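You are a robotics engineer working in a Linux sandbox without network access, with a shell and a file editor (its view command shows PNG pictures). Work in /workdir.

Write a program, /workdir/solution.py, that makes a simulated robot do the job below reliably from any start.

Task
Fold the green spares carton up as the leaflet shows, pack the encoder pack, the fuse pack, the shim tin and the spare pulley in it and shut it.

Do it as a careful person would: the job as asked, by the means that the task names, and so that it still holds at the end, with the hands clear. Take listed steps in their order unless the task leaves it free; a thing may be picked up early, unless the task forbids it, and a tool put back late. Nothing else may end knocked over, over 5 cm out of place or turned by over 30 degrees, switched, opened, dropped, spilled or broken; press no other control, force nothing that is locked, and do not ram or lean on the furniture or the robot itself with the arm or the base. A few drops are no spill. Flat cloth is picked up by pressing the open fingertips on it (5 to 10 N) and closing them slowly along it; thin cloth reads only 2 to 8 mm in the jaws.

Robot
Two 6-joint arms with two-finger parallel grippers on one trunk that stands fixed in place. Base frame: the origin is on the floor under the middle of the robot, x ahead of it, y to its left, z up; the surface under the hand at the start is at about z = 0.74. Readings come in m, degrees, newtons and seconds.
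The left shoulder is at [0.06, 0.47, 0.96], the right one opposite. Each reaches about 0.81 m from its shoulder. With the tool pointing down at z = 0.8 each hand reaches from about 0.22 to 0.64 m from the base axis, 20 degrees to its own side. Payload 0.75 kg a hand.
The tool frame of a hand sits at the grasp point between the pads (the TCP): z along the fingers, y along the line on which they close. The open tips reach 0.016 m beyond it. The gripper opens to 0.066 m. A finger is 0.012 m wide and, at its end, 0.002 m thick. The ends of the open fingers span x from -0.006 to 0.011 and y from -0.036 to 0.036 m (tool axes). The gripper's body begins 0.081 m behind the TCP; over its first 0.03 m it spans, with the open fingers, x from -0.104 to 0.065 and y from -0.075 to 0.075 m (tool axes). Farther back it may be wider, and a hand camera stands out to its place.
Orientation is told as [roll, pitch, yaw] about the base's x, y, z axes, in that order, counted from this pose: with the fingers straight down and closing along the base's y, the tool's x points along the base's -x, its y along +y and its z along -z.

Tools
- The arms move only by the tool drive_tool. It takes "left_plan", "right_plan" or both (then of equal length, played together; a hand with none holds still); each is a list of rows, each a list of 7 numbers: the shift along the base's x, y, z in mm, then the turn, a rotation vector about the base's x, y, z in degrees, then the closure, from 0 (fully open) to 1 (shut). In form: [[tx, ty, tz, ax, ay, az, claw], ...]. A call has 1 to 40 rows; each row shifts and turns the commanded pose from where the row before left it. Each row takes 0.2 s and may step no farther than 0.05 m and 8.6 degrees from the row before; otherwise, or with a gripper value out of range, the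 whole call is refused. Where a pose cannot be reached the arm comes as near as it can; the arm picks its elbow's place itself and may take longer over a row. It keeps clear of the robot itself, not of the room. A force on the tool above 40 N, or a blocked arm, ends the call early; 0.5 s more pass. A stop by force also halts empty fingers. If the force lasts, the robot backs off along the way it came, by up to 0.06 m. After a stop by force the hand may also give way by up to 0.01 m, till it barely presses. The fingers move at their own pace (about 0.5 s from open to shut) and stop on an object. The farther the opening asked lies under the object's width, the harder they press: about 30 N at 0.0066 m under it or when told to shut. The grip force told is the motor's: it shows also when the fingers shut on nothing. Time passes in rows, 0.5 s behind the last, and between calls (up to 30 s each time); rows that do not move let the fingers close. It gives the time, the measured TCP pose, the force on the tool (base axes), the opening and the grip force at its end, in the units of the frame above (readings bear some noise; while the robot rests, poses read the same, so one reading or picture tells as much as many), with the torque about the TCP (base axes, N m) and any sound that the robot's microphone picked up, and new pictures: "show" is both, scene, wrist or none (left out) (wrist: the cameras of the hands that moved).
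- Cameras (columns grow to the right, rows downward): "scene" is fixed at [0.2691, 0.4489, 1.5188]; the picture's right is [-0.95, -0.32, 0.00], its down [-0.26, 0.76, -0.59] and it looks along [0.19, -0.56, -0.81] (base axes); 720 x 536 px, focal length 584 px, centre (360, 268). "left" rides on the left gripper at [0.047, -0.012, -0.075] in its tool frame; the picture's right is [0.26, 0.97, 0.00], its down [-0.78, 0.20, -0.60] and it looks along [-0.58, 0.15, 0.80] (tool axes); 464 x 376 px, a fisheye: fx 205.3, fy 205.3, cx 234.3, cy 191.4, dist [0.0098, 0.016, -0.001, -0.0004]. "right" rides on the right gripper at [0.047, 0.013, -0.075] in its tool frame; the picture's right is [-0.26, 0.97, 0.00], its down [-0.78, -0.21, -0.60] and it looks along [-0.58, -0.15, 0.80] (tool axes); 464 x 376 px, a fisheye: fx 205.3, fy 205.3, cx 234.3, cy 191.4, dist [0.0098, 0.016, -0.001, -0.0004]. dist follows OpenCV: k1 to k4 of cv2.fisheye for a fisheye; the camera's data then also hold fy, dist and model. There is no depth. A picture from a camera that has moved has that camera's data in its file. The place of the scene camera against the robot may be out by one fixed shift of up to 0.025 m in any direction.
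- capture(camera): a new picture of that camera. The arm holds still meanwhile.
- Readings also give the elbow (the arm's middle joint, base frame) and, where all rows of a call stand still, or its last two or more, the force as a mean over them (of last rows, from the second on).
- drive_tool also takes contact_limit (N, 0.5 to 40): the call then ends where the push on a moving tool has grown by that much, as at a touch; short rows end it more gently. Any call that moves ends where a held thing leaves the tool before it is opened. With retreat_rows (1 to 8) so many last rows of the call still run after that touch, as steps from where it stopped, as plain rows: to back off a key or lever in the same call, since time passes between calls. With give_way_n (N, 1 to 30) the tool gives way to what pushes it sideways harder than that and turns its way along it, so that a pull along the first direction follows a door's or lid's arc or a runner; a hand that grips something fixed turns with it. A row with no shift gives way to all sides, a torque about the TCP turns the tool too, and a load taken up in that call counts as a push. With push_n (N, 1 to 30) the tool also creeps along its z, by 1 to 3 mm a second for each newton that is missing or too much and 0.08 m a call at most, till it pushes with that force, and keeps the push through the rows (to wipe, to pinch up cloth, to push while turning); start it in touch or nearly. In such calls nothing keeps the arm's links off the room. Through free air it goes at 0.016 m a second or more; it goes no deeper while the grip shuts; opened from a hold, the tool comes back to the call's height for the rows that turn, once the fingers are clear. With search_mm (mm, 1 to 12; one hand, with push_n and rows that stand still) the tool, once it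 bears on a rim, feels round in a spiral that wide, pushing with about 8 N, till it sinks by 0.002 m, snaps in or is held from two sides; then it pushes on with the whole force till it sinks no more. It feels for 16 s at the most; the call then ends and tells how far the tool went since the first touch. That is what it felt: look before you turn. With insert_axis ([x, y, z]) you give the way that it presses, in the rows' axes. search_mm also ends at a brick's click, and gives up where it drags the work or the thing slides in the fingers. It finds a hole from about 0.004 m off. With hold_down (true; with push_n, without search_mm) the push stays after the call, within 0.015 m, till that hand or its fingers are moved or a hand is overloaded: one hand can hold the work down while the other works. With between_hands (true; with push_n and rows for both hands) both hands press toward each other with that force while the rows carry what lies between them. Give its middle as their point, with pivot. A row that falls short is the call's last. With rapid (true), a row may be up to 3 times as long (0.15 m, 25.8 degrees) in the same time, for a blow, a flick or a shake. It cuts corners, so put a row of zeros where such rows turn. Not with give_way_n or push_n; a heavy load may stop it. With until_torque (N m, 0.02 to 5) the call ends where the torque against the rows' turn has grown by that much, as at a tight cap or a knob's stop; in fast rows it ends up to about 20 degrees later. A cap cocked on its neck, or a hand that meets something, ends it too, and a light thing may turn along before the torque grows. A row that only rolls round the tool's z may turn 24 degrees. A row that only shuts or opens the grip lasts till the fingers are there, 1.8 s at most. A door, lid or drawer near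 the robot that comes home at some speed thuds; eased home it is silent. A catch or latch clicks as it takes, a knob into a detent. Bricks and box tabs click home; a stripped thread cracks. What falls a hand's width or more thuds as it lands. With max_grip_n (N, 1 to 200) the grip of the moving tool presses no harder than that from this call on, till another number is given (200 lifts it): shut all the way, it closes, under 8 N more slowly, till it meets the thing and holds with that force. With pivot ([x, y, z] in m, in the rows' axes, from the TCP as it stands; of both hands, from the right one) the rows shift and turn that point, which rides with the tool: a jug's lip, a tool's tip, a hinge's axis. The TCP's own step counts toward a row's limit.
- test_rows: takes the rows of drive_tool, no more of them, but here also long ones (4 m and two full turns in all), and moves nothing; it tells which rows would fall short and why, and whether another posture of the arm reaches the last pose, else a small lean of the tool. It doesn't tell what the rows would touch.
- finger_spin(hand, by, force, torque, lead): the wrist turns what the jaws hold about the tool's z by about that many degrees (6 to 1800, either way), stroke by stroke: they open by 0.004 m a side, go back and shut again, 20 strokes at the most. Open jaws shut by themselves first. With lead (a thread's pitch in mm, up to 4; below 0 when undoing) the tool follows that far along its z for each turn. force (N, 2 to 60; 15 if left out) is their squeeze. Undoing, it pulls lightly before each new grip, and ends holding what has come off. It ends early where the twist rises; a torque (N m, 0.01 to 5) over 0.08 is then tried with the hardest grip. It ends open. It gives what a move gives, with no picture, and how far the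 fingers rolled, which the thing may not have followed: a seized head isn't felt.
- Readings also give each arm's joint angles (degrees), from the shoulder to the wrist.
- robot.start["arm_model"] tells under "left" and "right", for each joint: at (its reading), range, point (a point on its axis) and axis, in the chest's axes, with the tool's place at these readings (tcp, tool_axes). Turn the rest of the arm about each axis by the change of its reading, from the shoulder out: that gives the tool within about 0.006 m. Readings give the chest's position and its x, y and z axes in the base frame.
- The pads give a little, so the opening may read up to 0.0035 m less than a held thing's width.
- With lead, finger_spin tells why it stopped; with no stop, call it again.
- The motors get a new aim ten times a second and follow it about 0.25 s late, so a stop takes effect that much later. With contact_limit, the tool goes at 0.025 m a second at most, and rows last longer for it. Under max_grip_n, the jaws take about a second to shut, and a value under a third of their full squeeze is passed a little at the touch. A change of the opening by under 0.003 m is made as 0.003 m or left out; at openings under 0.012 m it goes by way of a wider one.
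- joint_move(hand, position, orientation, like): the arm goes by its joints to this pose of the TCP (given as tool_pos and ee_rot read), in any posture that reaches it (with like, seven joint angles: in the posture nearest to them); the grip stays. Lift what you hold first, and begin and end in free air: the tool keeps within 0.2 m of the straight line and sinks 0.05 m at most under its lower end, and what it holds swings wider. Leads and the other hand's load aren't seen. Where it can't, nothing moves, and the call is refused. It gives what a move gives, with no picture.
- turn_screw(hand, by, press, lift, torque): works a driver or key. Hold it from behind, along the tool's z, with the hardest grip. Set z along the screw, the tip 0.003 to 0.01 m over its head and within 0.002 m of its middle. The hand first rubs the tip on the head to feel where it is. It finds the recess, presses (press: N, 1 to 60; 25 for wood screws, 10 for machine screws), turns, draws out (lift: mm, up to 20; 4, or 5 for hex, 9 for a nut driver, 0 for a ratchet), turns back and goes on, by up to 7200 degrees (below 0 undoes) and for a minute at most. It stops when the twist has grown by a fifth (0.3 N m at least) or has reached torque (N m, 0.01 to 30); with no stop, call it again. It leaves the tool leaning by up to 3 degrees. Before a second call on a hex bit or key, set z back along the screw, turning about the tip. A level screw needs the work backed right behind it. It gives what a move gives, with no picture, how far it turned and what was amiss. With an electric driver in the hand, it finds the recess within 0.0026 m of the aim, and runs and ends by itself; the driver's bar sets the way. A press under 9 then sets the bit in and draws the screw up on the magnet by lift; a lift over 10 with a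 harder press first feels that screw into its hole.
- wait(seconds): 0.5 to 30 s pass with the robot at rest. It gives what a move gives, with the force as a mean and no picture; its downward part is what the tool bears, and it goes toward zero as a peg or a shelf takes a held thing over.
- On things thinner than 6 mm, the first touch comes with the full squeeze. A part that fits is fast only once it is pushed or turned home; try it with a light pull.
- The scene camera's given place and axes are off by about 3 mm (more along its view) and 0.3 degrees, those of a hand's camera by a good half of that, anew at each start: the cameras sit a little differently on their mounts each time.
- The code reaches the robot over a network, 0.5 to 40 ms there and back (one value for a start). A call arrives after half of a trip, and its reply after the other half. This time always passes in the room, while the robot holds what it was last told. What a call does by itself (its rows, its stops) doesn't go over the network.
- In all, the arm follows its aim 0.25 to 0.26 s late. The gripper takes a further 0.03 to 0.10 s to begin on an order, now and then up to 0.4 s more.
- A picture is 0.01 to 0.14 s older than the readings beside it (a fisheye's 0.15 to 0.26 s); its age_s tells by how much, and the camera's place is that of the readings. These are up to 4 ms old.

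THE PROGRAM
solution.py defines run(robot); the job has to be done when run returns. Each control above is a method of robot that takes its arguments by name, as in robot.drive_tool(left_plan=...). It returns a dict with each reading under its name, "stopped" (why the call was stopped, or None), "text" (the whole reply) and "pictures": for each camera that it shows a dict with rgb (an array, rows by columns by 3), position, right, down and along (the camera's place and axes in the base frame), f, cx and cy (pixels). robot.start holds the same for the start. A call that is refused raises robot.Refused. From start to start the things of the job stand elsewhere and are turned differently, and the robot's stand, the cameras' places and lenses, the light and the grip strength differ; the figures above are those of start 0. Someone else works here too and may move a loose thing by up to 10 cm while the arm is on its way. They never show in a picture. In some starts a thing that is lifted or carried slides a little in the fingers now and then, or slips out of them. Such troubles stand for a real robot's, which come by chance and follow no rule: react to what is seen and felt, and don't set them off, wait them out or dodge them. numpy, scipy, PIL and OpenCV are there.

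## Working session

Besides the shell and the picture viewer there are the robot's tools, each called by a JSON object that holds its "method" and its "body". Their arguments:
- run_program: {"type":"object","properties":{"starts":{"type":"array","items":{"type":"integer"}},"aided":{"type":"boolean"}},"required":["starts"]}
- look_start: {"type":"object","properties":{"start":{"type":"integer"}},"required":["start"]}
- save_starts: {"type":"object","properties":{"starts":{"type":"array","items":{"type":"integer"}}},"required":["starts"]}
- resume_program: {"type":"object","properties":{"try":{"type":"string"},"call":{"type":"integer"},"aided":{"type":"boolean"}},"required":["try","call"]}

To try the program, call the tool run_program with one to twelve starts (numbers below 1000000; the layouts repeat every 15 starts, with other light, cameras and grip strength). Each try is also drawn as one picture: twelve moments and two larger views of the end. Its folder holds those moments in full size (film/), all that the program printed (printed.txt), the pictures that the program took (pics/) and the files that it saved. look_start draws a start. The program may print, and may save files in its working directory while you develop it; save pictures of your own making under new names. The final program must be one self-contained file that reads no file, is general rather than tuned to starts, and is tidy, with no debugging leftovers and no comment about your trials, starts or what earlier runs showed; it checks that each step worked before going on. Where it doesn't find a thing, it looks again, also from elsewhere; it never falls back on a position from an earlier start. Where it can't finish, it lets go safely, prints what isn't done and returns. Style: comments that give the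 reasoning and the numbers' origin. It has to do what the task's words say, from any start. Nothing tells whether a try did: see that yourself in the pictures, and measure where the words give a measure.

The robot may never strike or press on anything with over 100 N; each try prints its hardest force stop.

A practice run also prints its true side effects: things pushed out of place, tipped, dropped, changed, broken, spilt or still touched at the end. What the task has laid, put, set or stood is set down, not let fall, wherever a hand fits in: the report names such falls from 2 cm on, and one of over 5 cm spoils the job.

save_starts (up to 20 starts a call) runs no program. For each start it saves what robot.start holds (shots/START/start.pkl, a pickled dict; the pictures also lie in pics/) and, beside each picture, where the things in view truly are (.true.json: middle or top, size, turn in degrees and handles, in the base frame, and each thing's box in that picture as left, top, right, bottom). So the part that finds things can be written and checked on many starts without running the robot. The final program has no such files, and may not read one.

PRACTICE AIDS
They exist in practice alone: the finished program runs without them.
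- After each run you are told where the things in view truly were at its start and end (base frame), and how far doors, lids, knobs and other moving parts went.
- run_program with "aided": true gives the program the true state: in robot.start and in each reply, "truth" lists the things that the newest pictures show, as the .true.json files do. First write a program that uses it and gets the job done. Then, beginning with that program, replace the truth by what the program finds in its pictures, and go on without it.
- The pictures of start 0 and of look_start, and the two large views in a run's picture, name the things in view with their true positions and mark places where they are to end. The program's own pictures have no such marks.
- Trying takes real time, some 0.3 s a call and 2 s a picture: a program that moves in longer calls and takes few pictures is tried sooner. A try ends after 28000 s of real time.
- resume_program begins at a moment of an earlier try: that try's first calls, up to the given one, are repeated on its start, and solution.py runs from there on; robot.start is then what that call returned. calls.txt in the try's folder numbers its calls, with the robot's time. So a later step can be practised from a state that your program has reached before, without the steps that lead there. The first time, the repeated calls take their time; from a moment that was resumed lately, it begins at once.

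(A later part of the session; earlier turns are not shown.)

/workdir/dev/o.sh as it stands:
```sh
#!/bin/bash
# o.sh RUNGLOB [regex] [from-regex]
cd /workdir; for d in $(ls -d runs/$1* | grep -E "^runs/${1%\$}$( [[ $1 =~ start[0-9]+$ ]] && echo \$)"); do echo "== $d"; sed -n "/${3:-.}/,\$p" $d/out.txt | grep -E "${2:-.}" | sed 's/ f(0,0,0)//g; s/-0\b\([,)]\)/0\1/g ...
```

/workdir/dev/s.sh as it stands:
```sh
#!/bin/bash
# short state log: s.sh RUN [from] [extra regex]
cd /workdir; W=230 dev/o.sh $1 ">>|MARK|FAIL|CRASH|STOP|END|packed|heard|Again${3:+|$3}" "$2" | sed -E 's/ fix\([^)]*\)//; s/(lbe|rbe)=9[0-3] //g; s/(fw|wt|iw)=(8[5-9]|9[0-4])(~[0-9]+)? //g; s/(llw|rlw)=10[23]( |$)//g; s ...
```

View /tmp/m.png

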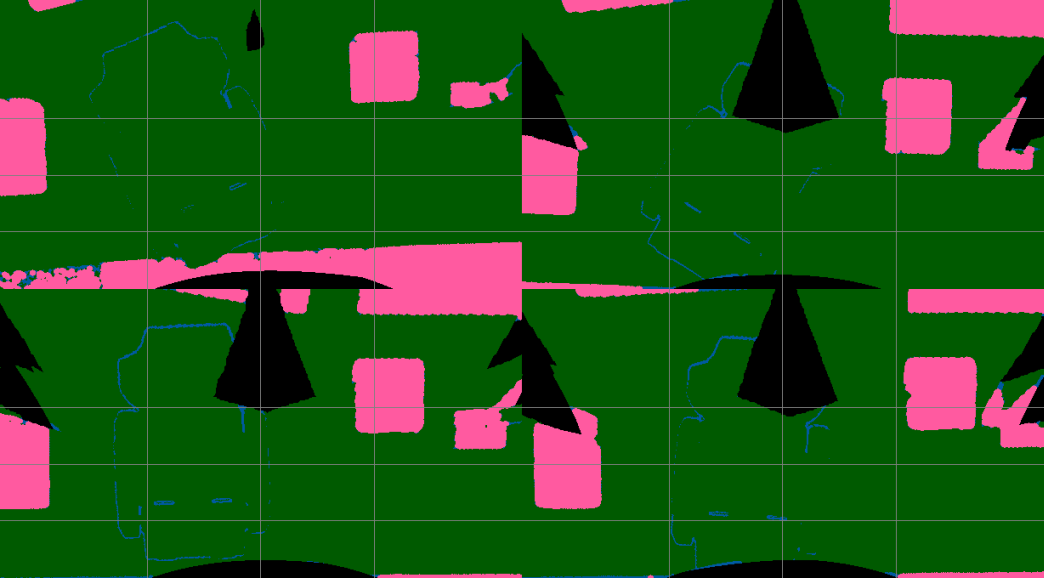

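```bash
cd /workdir; W=200 dev/o.sh 064_start13 "shut_lid:18[67]|>>|Again" "MARK crease" | sed -E 's/ fix\([^)]*\)//; s/ F\([^)]*\)//g; s/ (lbe|rbe|wt|iw)=[0-9~]+//g; s/ w0\/[0-9]+//g' | head -27 | cut -c1-140; for s in 0 4 12; do dev/s.sh 064_start$s "MARK crease" | grep -E "^#[0-9]+ (shut_lid|  true|true)" | grep -v " [lr] m" | sed -E 's/.*true//; s/ (lbe|rbe|wt|iw)=[0-9~]+//g' | tr '\n' '|'; echo; done
```

```text
== runs/064_start13
   >> #76 get_behind_lid:1827 l m0.87 true (387,-22,88) est (-0.8,-1.1,-0.6)  fw=89~86 bw=48 l=22 llw=97 rlw=103 lf=65
[934] shut_lid:1862 R(-85,0,79) e(-0.4,-0.2,-1.3) w66/0 
   >> #77 shut_lid:1862 r m0.88 true (387,-22,88) est (-0.6,-1.2,-0.6)  bw=48 l=22 llw=97 rlw=103 lf=65
[936] shut_lid:1863 R(-73,0,38) e(-1.4,-0.4,-0.1) 
[936] shut_lid:1864 R(-66,-1,37) e(-1.1,-0.9,-0.7) 
[938] shut_lid:1866 L(108,2,121) e(-0.4,2.1,0.2) f(0,0,0) R(-66,-1,37) e(-0.7,-1.1,-1.3) 
[938] shut_lid:1866 L(91,0,126) e(0.5,0.7,-0.6) f(-1,-1,-1) R(-64,0,37) e(1.1,-0.0,-0.6) f(0,1,0) 
[939] shut_lid:1866 L(73,2,122) e(-0.6,0.9,0.7) f(-3,-2,-1) R(-64,0,37) e(1.5,0.5,-1.2) f(-1,2,0) 
[940] shut_lid:1866 L(60,2,112) e(-1.3,1.1,0.7) f(-4,-2,-2) R(-63,2,36) e(2.1,1.8,-1.6) f(-2,3,0) 
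[940] shut_lid:1866 L(53,4,100) e(-1.6,1.3,-0.2) f(-4,-2,-2) R(-63,2,36) e(2.0,1.9,-2.0) f(-3,3,0) !!NEAR {'l-carton': 8}
[941] shut_lid:1866 L(49,4,91) e(-1.8,1.4,1.1) f(-4,-2,-2) R(-64,3,35) e(1.1,2.7,-2.9) f(-4,3,0) !!NEAR {'l-carton': 0}
[942] shut_lid:1866 L(42,4,87) e(-0.8,0.5,-0.7) f(-4,-2,-4) R(-65,3,34) e(-0.5,3.0,-4.4) f(-4,3,0) !!NEAR {'l-carton': 1}
[943] shut_lid:1866 L(35,4,82) e(-0.6,-0.2,-1.7) f(-4,-2,-4) R(-67,0,34) e(-1.9,0.4,-4.3) f(-3,1,0) !!NEAR {'l-carton': 1}
[943] shut_lid:1866 L(29,4,78) e(0.6,2.2,-1.6) f(-2,0,-3) R(-69,-3,34) e(-4.3,-3.2,-4.0) f(-3,0,0) !!NEAR {'l-carton': 1}
[944] shut_lid:1866 L(23,1,72) e(0.9,3.6,-2.2) f(-2,-1,-3) R(-69,-4,34) e(-4.3,-3.6,-4.1) f(-1,-1,0) !!NEAR {'l-carton': 0}
[945] shut_lid:1866 L(20,-1,69) e(0.8,1.6,-1.7) f(-4,-3,-4) R(-69,-4,34) e(-4.0,-3.6,-4.0) f(1,0,0) !!NEAR {'l-carton': 1}
[947] shut_lid:1868 R(-65,0,49) e(-2.8,0.3,-1.8) 
   >> #78  true (391,-25,88) est None  bw=91 l=63 llw=97 rlw=103 lf=75
[948] shut_lid:1870 R(-57,-6,49) e(-7.5,-6.2,-2.3) f(3,0,0) 
   >> #79  true (396,-21,89) est None  bw=91 l=62 llw=97 rlw=103 lf=84
[949] shut_lid:1872 L(21,-9,71) e(1.9,-9.2,4.8) f(-3,-4,-4) !!NEAR {'l-carton': 2}
[950] shut_lid:1872 L(21,-9,71) e(3.8,-9.3,9.1) f(-2,-2,-4) !!NEAR {'l-carton': 1}
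[951] shut_lid:1872 L(21,-10,71) e(4.4,-9.8,12.6) f(-6,-3,-9) !!NEAR {'l-carton': 1}
   >> #80  true (397,-21,89) est None  bw=91 l=62 llw=97 rlw=103 lf=84
[953] shut_lid:1874 R(-77,-6,31) e(-11.6,-5.5,-6.5) 
   >> #81  true (395,-21,88) est None  bw=89 l=79 llw=97 rlw=103 lf=39
```

```bash
cd /workdir; for s in 0 4 12; do echo "-- $s"; W=200 dev/o.sh 064_start$s "shut_lid:18(68|7[02469])|>> #[0-9]+  true|get_behind_lid:1827 l" "MARK crease" | grep -v == | sed -E 's/ fix\([^)]*\)//; s/ F\([^)]*\)//g; s/ (lbe|rbe|wt|iw|llw|rlw)=[0-9~]+//g; s/ w0\/[0-9]+//g; s/!!NEAR.*//; s/^\[[0-9]+\] shut_lid:18//; s/est None//; s/   >> #[0-9]+ +true//' | head -14 | cut -c1-90 | tr '\n' '|'; echo; done; python3 dev/mont.py 064_start13 78,79,80,81 4 340 >/dev/null
```

```text
-- 0
   >> #79 get_behind_lid:1827 l m0.86 true (389,-16,87) est (4.9,-1.6,1.1)  fw=89~85 bw=50|68 R(-69,-3,47) e(-6.7,-2.8,-4.2) | (393,-19,86)   bw=91 l=61 lf=85|70 R(-51,-2,51) e(-2.1,-1.5,-0.5) f(3,0,0) | (394,-19,86)   bw=91 l=60 lf=117|72 L(20,-2,70) e(0.2,-2.4,3.2) f(0,-1,-2) |72 L(18,-4,69) e(0.8,-4.3,7.0) f(-1,-1,-4) |72 L(17,-7,67) e(0.7,-6.6,8.8) f(-3,-3,-8) | (398,-21,86)   bw=91 l=65 lf=115|74 R(-65,-3,44) e(0.2,-3.3,6.1) | (400,-16,88)   bw=88 l=87 lf=92|
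-- 4
   >> #87 get_behind_lid:1827 l m0.59 true (389,-26,88) est (-6.3,2.9,-0.8)  bw=50 l=22 lf|68 R(-62,0,50) e(0.4,0.0,-0.6) | (389,-25,88)   bw=91 l=57 lf=69|70 R(-50,-1,50) e(-0.9,-1.4,-0.9) f(3,0,0) | (389,-25,88)   bw=91 l=57 lf=95|72 L(21,-1,69) e(1.5,-1.4,2.3) f(-4,-3,-6) |72 L(18,-3,63) e(0.2,-2.6,1.0) f(-5,-4,-8) |72 L(17,-3,61) e(0.8,-2.6,2.3) f(-4,-3,-8) | (392,-27,88)   bw=91 l=71 lf=108|74 R(-66,-1,36) e(-1.5,-0.9,-1.6) | (392,-27,88)   bw=89 l=81 lf=95|
-- 12
   >> #117 get_behind_lid:1827 l m0.89 true (380,-26,89) est (0.1,0.4,0.3)  fw=89~86 bw=50|68 R(-63,-1,51) e(-1.5,-0.8,0.2) | (382,-25,88)   bw=91 l=62 lf=71|70 R(-54,-3,50) e(-5.3,-2.9,-1.4) f(3,0,0) | (384,-25,88)   bw=91 l=60 lf=90|72 L(23,-5,71) e(3.4,-4.9,4.0) f(1,-1,0) |72 L(21,-7,71) e(3.1,-7.5,8.7) f(-2,-2,-3) |72 L(18,-8,58) e(1.6,-7.6,-0.2) f(-7,-4,-9) | (387,-30,88)   bw=89 l=77 lf=103|74 R(-70,-3,36) e(-4.5,-2.6,-2.0) | (386,-29,88)   bw=88 l=85 lf=93|
```

View /tmp/m.png

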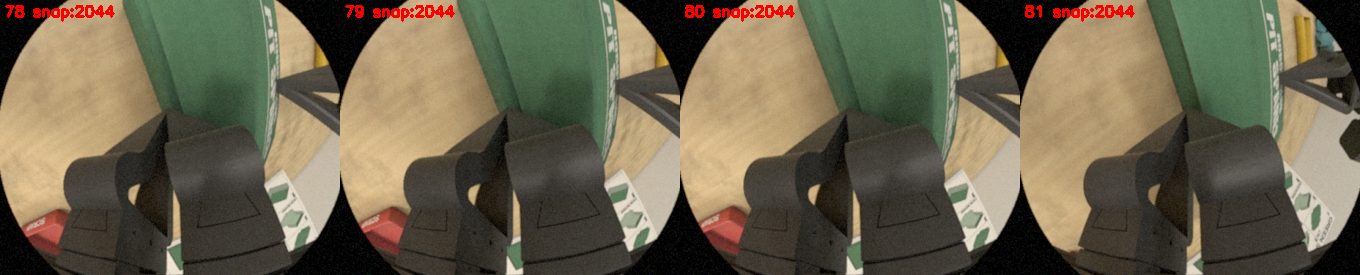

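```bash
cd /workdir; wc -l src/*.py; cat src/a_model.py
```

```text
   211 src/a_model.py
   270 src/b_vision.py
   161 src/c_items.py
   360 src/d_arm.py
   296 src/e_table.py
   254 src/f_front.py
   190 src/g_back.py
   145 src/h_shut.py
    82 src/i_run.py
   149 src/z_debug.py
  2118 total
"""Folds the green spares carton up, packs the four spares in it and shuts it.

Units are mm, degrees and newtons. Work on the carton is planned in its own frame: the
origin is on the table under the middle of the base, u points to the lid, v to the left
and z up. Whatever is done on both sides is written for the left and mirrored.

The arms are soft, their readings are some mm off and their force readings are mostly
friction. So a hand looks at the carton before it touches it, from the attitude it will
work in, and forces are set through the joints' stiffness instead of being read.
"""
from collections import namedtuple
from contextlib import suppress
from functools import partial
from itertools import product, takewhile

import cv2
import numpy as np
from scipy.spatial.transform import Rotation

TABLE = 740.  # height of the table top, from the task
CARD = 3.     # thickness of the card


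class Trouble(Exception):
    """A step has not worked; the text says what was seen or felt."""


# ---------------------------------------------------------------- geometry

def V(*a):
    return np.array(a, float)


def sind(a):
    return np.sin(np.radians(a))


def cosd(a):
    return np.cos(np.radians(a))


def norm(a):
    return np.linalg.norm(a, axis=-1)


def turn(vector):
    """Rotation matrix of a rotation vector."""
    v = np.radians(np.array(vector, float))
    a = np.sqrt(v @ v)
    if a < 1e-12:
        return np.eye(3)
    x, y, z = v / a
    K = np.array([[0, -z, y], [z, 0, -x], [-y, x, 0]])
    return np.eye(3) + np.sin(a) * K + (1 - np.cos(a)) * K @ K


def rotvec(R):
    return np.degrees(Rotation.from_matrix(R).as_rotvec())


def rx(a):
    return turn((a, 0, 0))


def ry(a):
    return turn((0, a, 0))


def rz(a):
    return turn((0, 0, a))


def lean_and_yaw(R):
    """A rotation as a turn about z followed by a lean; the four numbers blend without wrapping."""
    yaw = np.degrees(np.arctan2(R[1, 0] - R[0, 1], R[0, 0] + R[1, 1]))
    return np.r_[rotvec(R @ rz(-yaw)), yaw]


def wrap(a, period=360):
    return (a + period / 2) % period - period / 2


UP = V(0, 0, 1)


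# ---------------------------------------------------------------- the carton

def mirrored(outline):
    return [(u, -v) for u, v in outline][::-1]


def symmetric(half):
    return half + mirrored(half)


# The blank's outline and creases, measured in wrist pictures of it lying flat.
SIDE = [(-58.2, 91.5), (58.2, 91.5), (58.2, 135.3), (-58.2, 135.3)]
FRONT_EAR = [(-58.2, 94.6), (-58.2, 133.3), (-95, 133.3), (-114.2, 124.3), (-114.2, 94.6)]
BACK_EAR = [(58.2, 94.6), (108.2, 94.6), (108.2, 124.3), (90, 133.3), (58.2, 133.3)]
WING = [(110.5, 87.3), (210.9, 87.3), (197.3, 123.5), (149.5, 123.5), (135, 116.2),
        (122, 107.3), (114, 98.3)]
INNER = [(-152.8, 32), (-156.1, 34), (-156.1, 68), (-152.8, 70), (-152.8, 87.7), (-111.4, 89.3)]

# Every crease is at 0 degrees in the flat blank and at 90 in the shut carton.
Panel = namedtuple('Panel', 'parent hinge axis outline')
PANELS = {
    'base': Panel(None, None, None, symmetric([(-61.5, 91.5), (61.5, 91.5)])),
    'left side': Panel('base', (0, 91.5), (1, 0), SIDE),
    'right side': Panel('base', (0, -91.5), (-1, 0), mirrored(SIDE)),
    'left front ear': Panel('left side', (-58.2, 0), (0, 1), FRONT_EAR),
    'right front ear': Panel('right side', (-58.2, 0), (0, 1), mirrored(FRONT_EAR)),
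    'left back ear': Panel('left side', (58.2, 0), (0, -1), BACK_EAR),
    'right back ear': Panel('right side', (58.2, 0), (0, -1), mirrored(BACK_EAR)),
    'front wall': Panel('base', (-61.5, 0), (0, 1), symmetric([(-104.5, 93), (-61.5, 93)])),
    'wall top': Panel('front wall', (-104.5, 0), (0, 1),
                      symmetric([(-111.4, 89.3), (-104.5, 89.3)])),
    'inner wall': Panel('wall top', (-111.4, 0), (0, 1), symmetric(INNER)),
    'back wall': Panel('base', (61.5, 0), (0, -1), symmetric([(61.5, 91.8), (104.8, 91.8)])),
    'lid': Panel('back wall', (104.8, 0), (0, -1), symmetric([(104.8, 88.7), (218, 88.7)])),
    'left wing': Panel('lid', (0, 87.3), (1, 0), WING),
    'right wing': Panel('lid', (0, -87.3), (-1, 0), mirrored(WING)),
    'tuck': Panel('lid', (218, 0), (0, -1), symmetric([(218, 83.2), (252.8, 72)])),
}
NAMES = list(PANELS)
CREASES = NAMES[1:]


def placed(angles):
    """Rotation and shift that take each panel from the flat blank to its folded place."""
    out = {'base': (np.eye(3), np.zeros(3))}
    for name in CREASES:
        panel = PANELS[name]
        R, t = out[panel.parent]
        hinge = V(*panel.hinge, CARD / 2)
        Q = turn(V(*panel.axis, 0) * angles.get(name, 0))
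        out[name] = R @ Q, t + R @ (hinge - Q @ hinge)
    return out


def family(name):
    """Indices of a panel and of all that hang on it."""
    return [NAMES.index(name)] + [i for n in CREASES if PANELS[n].parent == name
                                  for i in family(n)]


def draw_blank():
    """Map of the flat blank in half millimetres, holding each panel's index."""
    labels = np.full((600, 900), -1, 'i2')
    for i in reversed(range(len(NAMES))):
        mask = np.zeros(labels.shape, 'u1')
        corners = (np.array(PANELS[NAMES[i]].outline) + [180, 150]) * 32
        cv2.fillPoly(mask, [np.round(corners).astype('i4')], 1, shift=4)
        labels[mask > 0] = i
    return labels


LABELS = draw_blank()


def panel_at(uv):
    k = np.round((uv + [180, 150]) * 2).clip(0, [899, 599]).astype(int)
    return LABELS[k[..., 1], k[..., 0]]


def panel_edges():
    """Points every 3 mm round each panel: their places, their outward normals, their panels
    and the crease they lie on (0 for a cut edge)."""
    found = []
    for i, name in enumerate(NAMES):
        a = np.array(PANELS[name].outline, float)
        b = np.roll(a, -1, 0)
        sense = np.sign(np.sum(a[:, 0] * b[:, 1] - a[:, 1] * b[:, 0]))
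        for A, B in zip(a, b):
            along = (B - A) / norm(B - A)
            out = V(along[1], -along[0]) * sense
            for s in np.arange(2.5, norm(B - A) - 2, 3):
                beyond = panel_at(A + along * s + 0.9 * out)
                found.append((*(A + along * s), *out, 0, i, 0 if beyond < 0 else max(i, beyond)))
    for v in np.r_[35:68:3, -35:-68:-3]:  # the two slots in the base
        found += [(-57.7, v, 1, 0, 0, 0, 0), (-53, v, -1, 0, 0, 0, 0)]
    found = np.array(found)
    return found[:, :2], found[:, 2:5], *found[:, 5:].T.astype(int)


def dense(outline):
    """An outline in short pieces, for a fisheye bends long ones."""
    corners = np.c_[outline, np.zeros(len(outline))]
    return np.vstack([np.linspace(a, b, int(norm(b - a) / 8) + 1, endpoint=False)
                      for a, b in zip(corners, np.roll(corners, -1, 0))])


EDGE_AT, EDGE_OUT, EDGE_PANEL, EDGE_CREASE = panel_edges()
OUTLINES = [dense(panel.outline) for panel in PANELS.values()]


class Carton:
    """Where the carton stands (x, y, yaw) and how far each crease is folded."""

    def __init__(self, pose, angles=None):
        self.pose = np.array(pose, float)
        self.angles = dict(angles or dict.fromkeys(CREASES, 0.))

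    def copy(self):
        return Carton(self.pose, self.angles)

    def panels(self):
        """All panels' rotations and shifts in the base frame."""
        R, t = (np.array(a) for a in zip(*placed(self.angles).values()))
        Q = rz(self.pose[2])
        return Q @ R, t @ Q.T + V(*self.pose[:2], TABLE)
```

```bash
cd /workdir; cat src/d_arm.py
```

```text
# ---------------------------------------------------------------- the arms

DOWN = np.diag([-1., 1, -1])  # the tool's axes with the fingers down, closing along y
OPEN = 66.
BETWEEN, LOWER = V(3, 0, 16), V(3, OPEN / 2, 16)  # between the fingertips; the near one, open
# Links and ranges as in robot.start['arm_model'], whose third joint never moves.
UPPER_ARM, FOREARM, HAND = V(60, 0, 300), 300., 200.
LOWEST, HIGHEST = V(-172, -101, 16, -172, -102, -172), V(172, 68, 175, 172, 123, 172)
# Measured by pressing on the table (N m/rad) and by reversing each joint (degrees).
STIFFNESS = V(67, 270, 210, 40, 110, 10)
SLACK = V(0.12, 0.68, 0.44, 0.11, 0.19, 0.12)


def forward(shoulder, q):
    upper = rz(q[0]) @ ry(q[1])
    lower = upper @ ry(q[2])
    R = lower @ rz(q[3]) @ ry(q[4]) @ rz(q[5])
    return shoulder + upper @ UPPER_ARM + FOREARM * lower[:, 2] + HAND * R[:, 2], R


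def inverse(shoulder, p, R, near):
    """Joint angles for a pose, the nearest to `near`. Out of reach, the elbow is straight."""
    wrist = p - HAND * R[:, 2] - shoulder
    upper, kink = norm(UPPER_ARM), np.arctan2(UPPER_ARM[0], UPPER_ARM[2])
    bend = np.arccos(np.clip((wrist @ wrist - upper ** 2 - FOREARM ** 2) / (2 * upper * FOREARM), -1, 1))
    pitch = (np.arctan2(norm(wrist[:2]), wrist[2]) - kink
             - np.arctan2(FOREARM * np.sin(bend), upper + FOREARM * np.cos(bend)))
    arm = np.degrees([np.arctan2(wrist[1], wrist[0]), pitch, bend + kink])
    M = (rz(arm[0]) @ ry(arm[1] + arm[2])).T @ R
    q = np.r_[arm, np.degrees([np.arctan2(M[1, 2], M[0, 2]), np.arccos(np.clip(M[2, 2], -1, 1)),
                               np.arctan2(M[2, 1], -M[2, 0])])]
    flipped = q * [1, 1, 1, 1, -1, 1] + [0, 0, 0, 180, 0, 180]
    return near + min((wrap(q - near), wrap(flipped - near)), key=lambda d: abs(d).sum())


def in_range(q):
    return bool(np.all((q > LOWEST) & (q < HIGHEST)))


class To:
    """A point on a hand's way: where its tip is, how it is turned from fingers-down, how wide
    it is open (None: as before) and the force it exerts there."""

    def __init__(self, at=None, R=None, width=None, force=(0, 0, 0)):
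        self.at, self.R, self.width, self.force = at, R, width, V(*force)


class Frame:
    """Upright axes on the table, mirrored left to right if side is -1."""

    def __init__(self, pose=(0, 0, 0), side=1):
        self.origin, self.mirror = V(*pose[:2], TABLE), np.diag([1., side, 1])
        self.axes = rz(pose[2]) @ self.mirror


def jacobian(shoulder, q, tip):
    """What a degree of each joint does to a point of the tool (mm, base axes) and to the
    tool's attitude (degrees, its own axes)."""
    p, R = forward(shoulder, q)
    moved = [forward(shoulder, q + d) for d in np.eye(6) * 0.01]
    return np.stack([np.r_[P - p + (Q - R) @ tip, np.degrees((R.T @ Q)[[2, 0, 1], [1, 2, 0]])]
                     for P, Q in moved], 1) / 0.01


class Lag:
    """How far an arm stops short of its aim, learnt by a Kalman filter as it moves. Each joint
    lags by its slack (friction) in the sense it last moved in, by its sag under gravity and by
    some 0.2 degrees that hold only near a posture. The last six figures are the shift and turn
    from the aim as counted here to the robot's own, which is never told."""

    def __init__(self):
        self.sense = np.zeros(6)
        self.x = np.r_[SLACK, 0, -1.4, np.zeros(16)]
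        self.P = np.diag(np.r_[0.2 * SLACK, 0.1, 0.7, 0.5, 0.1, 0.3, 0.1, [0.2] * 6, np.zeros(6)] ** 2)

    def lose_aim(self, shoulder, q):
        """At the start and after a stop, the robot's aim is what keeps the arm where it is."""
        self.sense[:], self.x[18:] = 0, 0
        self.x[18:21] = self.aim(shoulder, q, 0)[0] - forward(shoulder, q)[0]
        self.P[18:], self.P[:, 18:] = 0, 0
        self.P[18:, 18:] = np.diag([4, 4, 6, 1, 1, 0.5]) ** 2

    def follow(self, change):
        self.sense = np.clip(self.sense + change / 0.1, -1, 1)
        keep = np.ones(24)
        keep[12:18] = np.exp(-norm(change) / 30)
        self.x *= keep
        self.P = self.P * np.outer(keep, keep) + np.diag(1 - keep ** 2) * 0.2 ** 2

    def terms(self, q):
        forearm = sind(q[1] + q[2])
        levers = 1, (sind(q[1] + 11) + forearm) / 1.4, forearm, 1, 1, 1
        return np.c_[np.diag(self.sense), np.diag(levers), np.eye(6)]

    def aim(self, shoulder, q, load):
        p, R = forward(shoulder, q + self.terms(q) @ self.x[:18] + load)
        return p - self.x[18:21], R @ turn(-self.x[21:])

    def learn(self, shoulder, q, aim):
        aimed = inverse(shoulder, aim[0] + self.x[18:21], aim[1] @ turn(self.x[21:]), q)
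        k = abs(self.sense) == 1
        miss = (aimed - q - self.terms(q) @ self.x[:18])[k].clip(-3, 3)
        H = np.c_[self.terms(q), -np.linalg.inv(jacobian(shoulder, q, np.zeros(3)))][k]
        noise = V(0.1, 0.15, 0.15, 0.3, 0.15, 0.3)[k]
        gain = self.P @ H.T @ np.linalg.inv(H @ self.P @ H.T + np.diag(noise ** 2))
        self.x += gain @ miss
        self.P -= gain @ H @ self.P


class Arm:
    """Turns a way for the fingertip into rows that allow for friction, load and sag."""

    def __init__(self, name, side, reading):
        self.name, self.side, self.shoulder = name, side, V(60, 470 * side, 960)
        self.frame, self.tip, self.lag, self.load = Frame(), BETWEEN, Lag(), None
        self.mount, self.fixes, self.fix, self.hold_fix = np.zeros(3), [], np.zeros(6), None
        self.q = V(-55 * side, 20, 75, 0, 85, -55 * side)
        self.read(reading)
        self.width = self.opening
        self.restart()

    def read(self, reading):
        angles = reading[self.name + '_ee_rot']
        self.pose = (np.array(reading[self.name + '_tool_pos']) * 1000,
                     Rotation.from_euler('xyz', angles, degrees=True).as_matrix() @ DOWN)
        self.opening = reading[self.name + '_width'] * 1000

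    def restart(self):
        self.aim = self.goal = self.pose
        self.q, self.force = self.joints(self.pose), np.zeros(3)
        self.lag.lose_aim(self.shoulder, self.q)

    def settle(self):
        """Makes where the hand is its goal. No joint has to move then, so none lags."""
        self.goal, self.q, self.lag.sense[:] = self.pose, self.joints(self.pose), 0

    def joints(self, pose):
        return inverse(self.shoulder, *pose, self.q)

    def as_read(self, at, R):
        """The reading at which the tip truly is at `at` and the tool truly turned by R."""
        f = self.frame
        R = f.axes @ R @ f.mirror @ DOWN
        return f.origin + f.axes @ at - R @ f.mirror @ self.tip - self.fix[:3], turn(-self.fix[3:]) @ R

    def as_true(self, p, R):
        f, R = self.frame, turn(self.fix[3:]) @ R
        return f.axes.T @ (p + self.fix[:3] + R @ f.mirror @ self.tip - f.origin), f.axes.T @ R @ DOWN @ f.mirror

    @property
    def at(self):
        return self.as_true(*self.pose)[0]

    def levers(self):
        """Metres that the tip moves, in the frame's axes, for a radian of each joint."""
        J = jacobian(self.shoulder, self.q, self.frame.mirror @ self.tip)
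        return self.frame.axes.T @ np.degrees(J[:3]) / 1000

    def spring(self):
        """The tip's stiffness in N/mm."""
        J = self.levers()
        return np.linalg.inv(J / STIFFNESS @ J.T) / 1000

    def path(self, way, step, swing):
        (p, R), width, force = self.as_true(*self.goal), self.width, self.force
        path, Q = [], self.frame.mirror @ self.frame.axes  # the wrist's roll counts from straight ahead
        for to in way:
            P = p if to.at is None else V(*to.at)
            a = lean_and_yaw(Q @ R)
            by = 0 * a if to.R is None else lean_and_yaw(Q @ to.R) - a
            width = width if to.width is None else to.width
            n = int(max(norm(P - p) / step, norm(by) / swing, norm(to.force - force) / 5) + 0.999) or 1
            path += [(p + (P - p) * s, Q.T @ turn((a + by * s)[:3]) @ rz((a + by * s)[3]), width,
                      force + (to.force - force) * s) for s in np.arange(1, n + 1) / n]
            p, R, _, force = path[-1]
        return path

    def check(self, path):
        q = self.q
        for at, R, _, _ in path:
            before, q = q, inverse(self.shoulder, *self.as_read(at, R), q)
            if np.any((q < np.minimum(LOWEST, before - 0.5)) | (q > np.maximum(HIGHEST, before + 0.5))):
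                raise Trouble(f'the {self.name} arm cannot reach')

    def row(self, at, R, width, force):
        """The row that takes the hand on to one point of a path."""
        self.goal, self.width, self.force = self.as_read(at, R), width, force
        q = self.joints(self.goal)
        self.lag.follow(q - self.q)
        self.q = q
        p, R = self.lag.aim(self.shoulder, q, np.degrees(force @ self.levers() / STIFFNESS))
        shift, by = p - self.aim[0], rotvec(R @ self.aim[1].T)
        share = 1 / max(1, norm(shift) / 49, norm(by) / 8.5)  # the limits of a row
        self.aim = self.aim[0] + share * shift, turn(share * by) @ self.aim[1]
        return [float(x) for x in (*(share * shift), *(share * by), np.clip(1 - width / OPEN, 0, 1))]

    def learn(self):
        """To be called at rest in free air."""
        self.q = self.joints(self.pose)
        self.lag.learn(self.shoulder, self.q, self.aim)


class Stopped(Trouble):
    """The robot has ended a move early."""


class Bot:
    """The robot and what is known of the table. `near` is the arm on the side that the frame
    calls left and does the work; `far` mostly holds the carton."""

    def __init__(self, robot):
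        self.robot = robot
        self.arms = Arm('left', 1, robot.start), Arm('right', -1, robot.start)
        self.table, self.carton, self.holder, self.place = Table(), None, None, None
        self.use(1)

    def use(self, side, on_carton=False):
        self.side, self.on_carton = side, on_carton
        self.near, self.far = self.arms[::side]
        for arm in self.arms:
            arm.frame = Frame(self.carton.pose if on_carton else (0, 0, 0), side)

    def mine(self, name):
        """The full name of the near arm's 'side', 'wing', ..."""
        return f'{self.near.name} {name}'

    def note(self, reading):
        for arm in self.arms:
            arm.read(reading)
        if reading['stopped']:
            for arm in self.arms:
                arm.restart()
            raise Stopped(reading['stopped'])
        for arm in self.arms:
            if f'{arm.name} hand out of reach' in reading['text']:
                arm.restart()
                raise Trouble(f'the {arm.name} hand has not got where it was sent')
        return reading['text']

    def wait(self, seconds):
        return self.note(self.robot.wait(seconds=seconds))

    def move(self, near=(), far=(), step=25, swing=6, rest=0, **options):
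        """Plays ways for one or both hands, then `rest` rows of standing still."""
        paths = {arm: arm.path(way, step, swing) for arm, way in ((self.near, near), (self.far, far)) if way}
        rows, text = max(map(len, paths.values())) + rest, ''
        for arm, path in paths.items():
            arm.check(path)
            path += [path[-1]] * (rows - len(path))
        for i in range(0, rows, 40):
            plans = {arm.name + '_plan': [arm.row(*point) for point in path[i:i + 40]]
                     for arm, path in paths.items()}
            try:
                reading = self.robot.drive_tool(**plans, **options)
            except self.robot.Refused as refusal:
                reading = dict(self.robot.wait(seconds=0.5), stopped=str(refusal))
            text += self.note(reading)
        return text

    def glide(self, near=(), far=(), within=None, step=40):
        """A move through free air, corrected till the tips are `within` mm of their goals."""
        for _ in range(3):
            self.move(near, far, step=step, swing=7.5, rest=2)
            for arm, way in ((self.near, near), (self.far, far)):
                if way:
                    arm.learn()
            near, far = ([To()] if way and within and norm(arm.at - arm.as_true(*arm.goal)[0]) > within else ()
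                         for arm, way in ((self.near, near), (self.far, far)))
            if not near and not far:
                return

    def way(self, arm, way):
        """`way` as the argument that move and glide take for that arm."""
        return {'near' if arm is self.near else 'far': way}

    def view(self, arm):
        """A picture from a hand at rest. Its fix is expected near the mean of the last ones:
        it changes by some 3 mm and a degree with the posture."""
        picture = self.robot.capture(camera=arm.name)['pictures'][arm.name]
        tcp, R = arm.pose
        if arm.fixes:
            fix = np.mean(arm.fixes[-6:], 0) * [0.8, 0.8, 1, 1, 1, 0.9]  # or it drifts with the carton's pose
            return View(picture, tcp, R @ arm.mount, fix, (4, 4, 3, 2, 2, 1.5))
        return View(picture, tcp, R @ arm.mount, arm.fix, (7, 7, 5, 3, 3, 3))

    def look(self, arm, moved=True, unsure=()):
        """Finds the carton from where a hand is, and with it that hand's fix. `moved` tells that
        it may have been touched since it was last seen. Returns the view."""
        view = self.view(arm)
        if arm.load:
            view.hide(arm.pose[0] + np.array(list(product((-30, 34), (-22, 22), (0, 24)))) @ arm.pose[1].T + view.fix[:3])
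        found = locate(self.carton, view, (6, 6, 3) if moved else (1, 1, 0.5), unsure)
        if found is None:
            shifted = self.carton.copy()
            search(shifted, [view], (108, 108, 30))
            found = locate(shifted, view, (20, 20, 6), unsure)
        if found is None:
            raise Trouble('the carton does not look as expected')
        self.carton, arm.fix = found, view.fix
        arm.fixes.append(view.fix)
        if self.holder:
            self.holder.anchor = self.holder.arm.pose[0]
        self.use(self.side, self.on_carton)
        return view

    def approach(self, arm, way, moved=True, unsure=()):
        """Goes along a way that ends near the carton and looks; again if that was not there."""
        for _ in range(3):
            self.glide(**self.way(arm, way))
            goal = arm.as_true(*arm.goal)[0]
            view = self.look(arm, moved, unsure)
            if norm(arm.as_true(*arm.goal)[0] - goal) < 20:
                return view
            way, moved = way[-1:], True
        raise Trouble('the carton is not where it was seen')

    def servo(self, way, extra=(0, 0, 0), axes=(1, 1, 1), again=0, **options):
        """Takes the near hand through points in touch with the card. After each, `extra` force
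        is added for what it still falls short along the given axes (the waist yields 5 mm to a
        newton), and the holder is braced against the push. Returns that force."""
        extra = V(*extra) * axes
        for to in way + way[-1:] * again:
            force, at, far = to.force + extra, to.at, ()
            if self.holder:
                at, far = at + self.holder.drift(), [To(force=self.holder.force(force))]
            for last in (False, False, True):
                self.near.q = self.near.joints(self.near.pose)  # friction acts against the way still to go
                try:
                    self.move([To(at, to.R, to.width, force)], far, **options)
                    break
                except Stopped as stop:  # card that slides between the fingers counts as lost
                    if last or 'left the tool' not in str(stop):
                        raise
            extra = np.clip(extra + 0.6 * self.near.spring() @ ((at - self.near.at) * axes) * axes, -9, 9)
            if self.holder:
                self.holder.brace()
        return extra


class Holder:
    """A hand that holds the carton where it has got hold of it."""

    def __init__(self, arm, press, grip):
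        """It presses down with one force and can bear the other sideways."""
        self.arm, self.press, self.grip = arm, -press * UP, grip
        self.anchor, self.extra = arm.pose[0], np.zeros(3)

    def force(self, push):
        """The table's friction takes about half of a push on the carton."""
        along = self.extra - 0.5 * push * [1, 1, 0]
        return self.press + along / max(1, norm(along) / self.grip)

    def drift(self):
        """How far the carton has been pushed along with the hand."""
        return self.arm.frame.axes.T @ (self.arm.pose[0] - self.anchor) * [1, 1, 0]

    def brace(self):
        self.extra[:2] = np.clip(self.extra - 0.5 * self.arm.spring() @ self.drift(), -8, 8)[:2]
```

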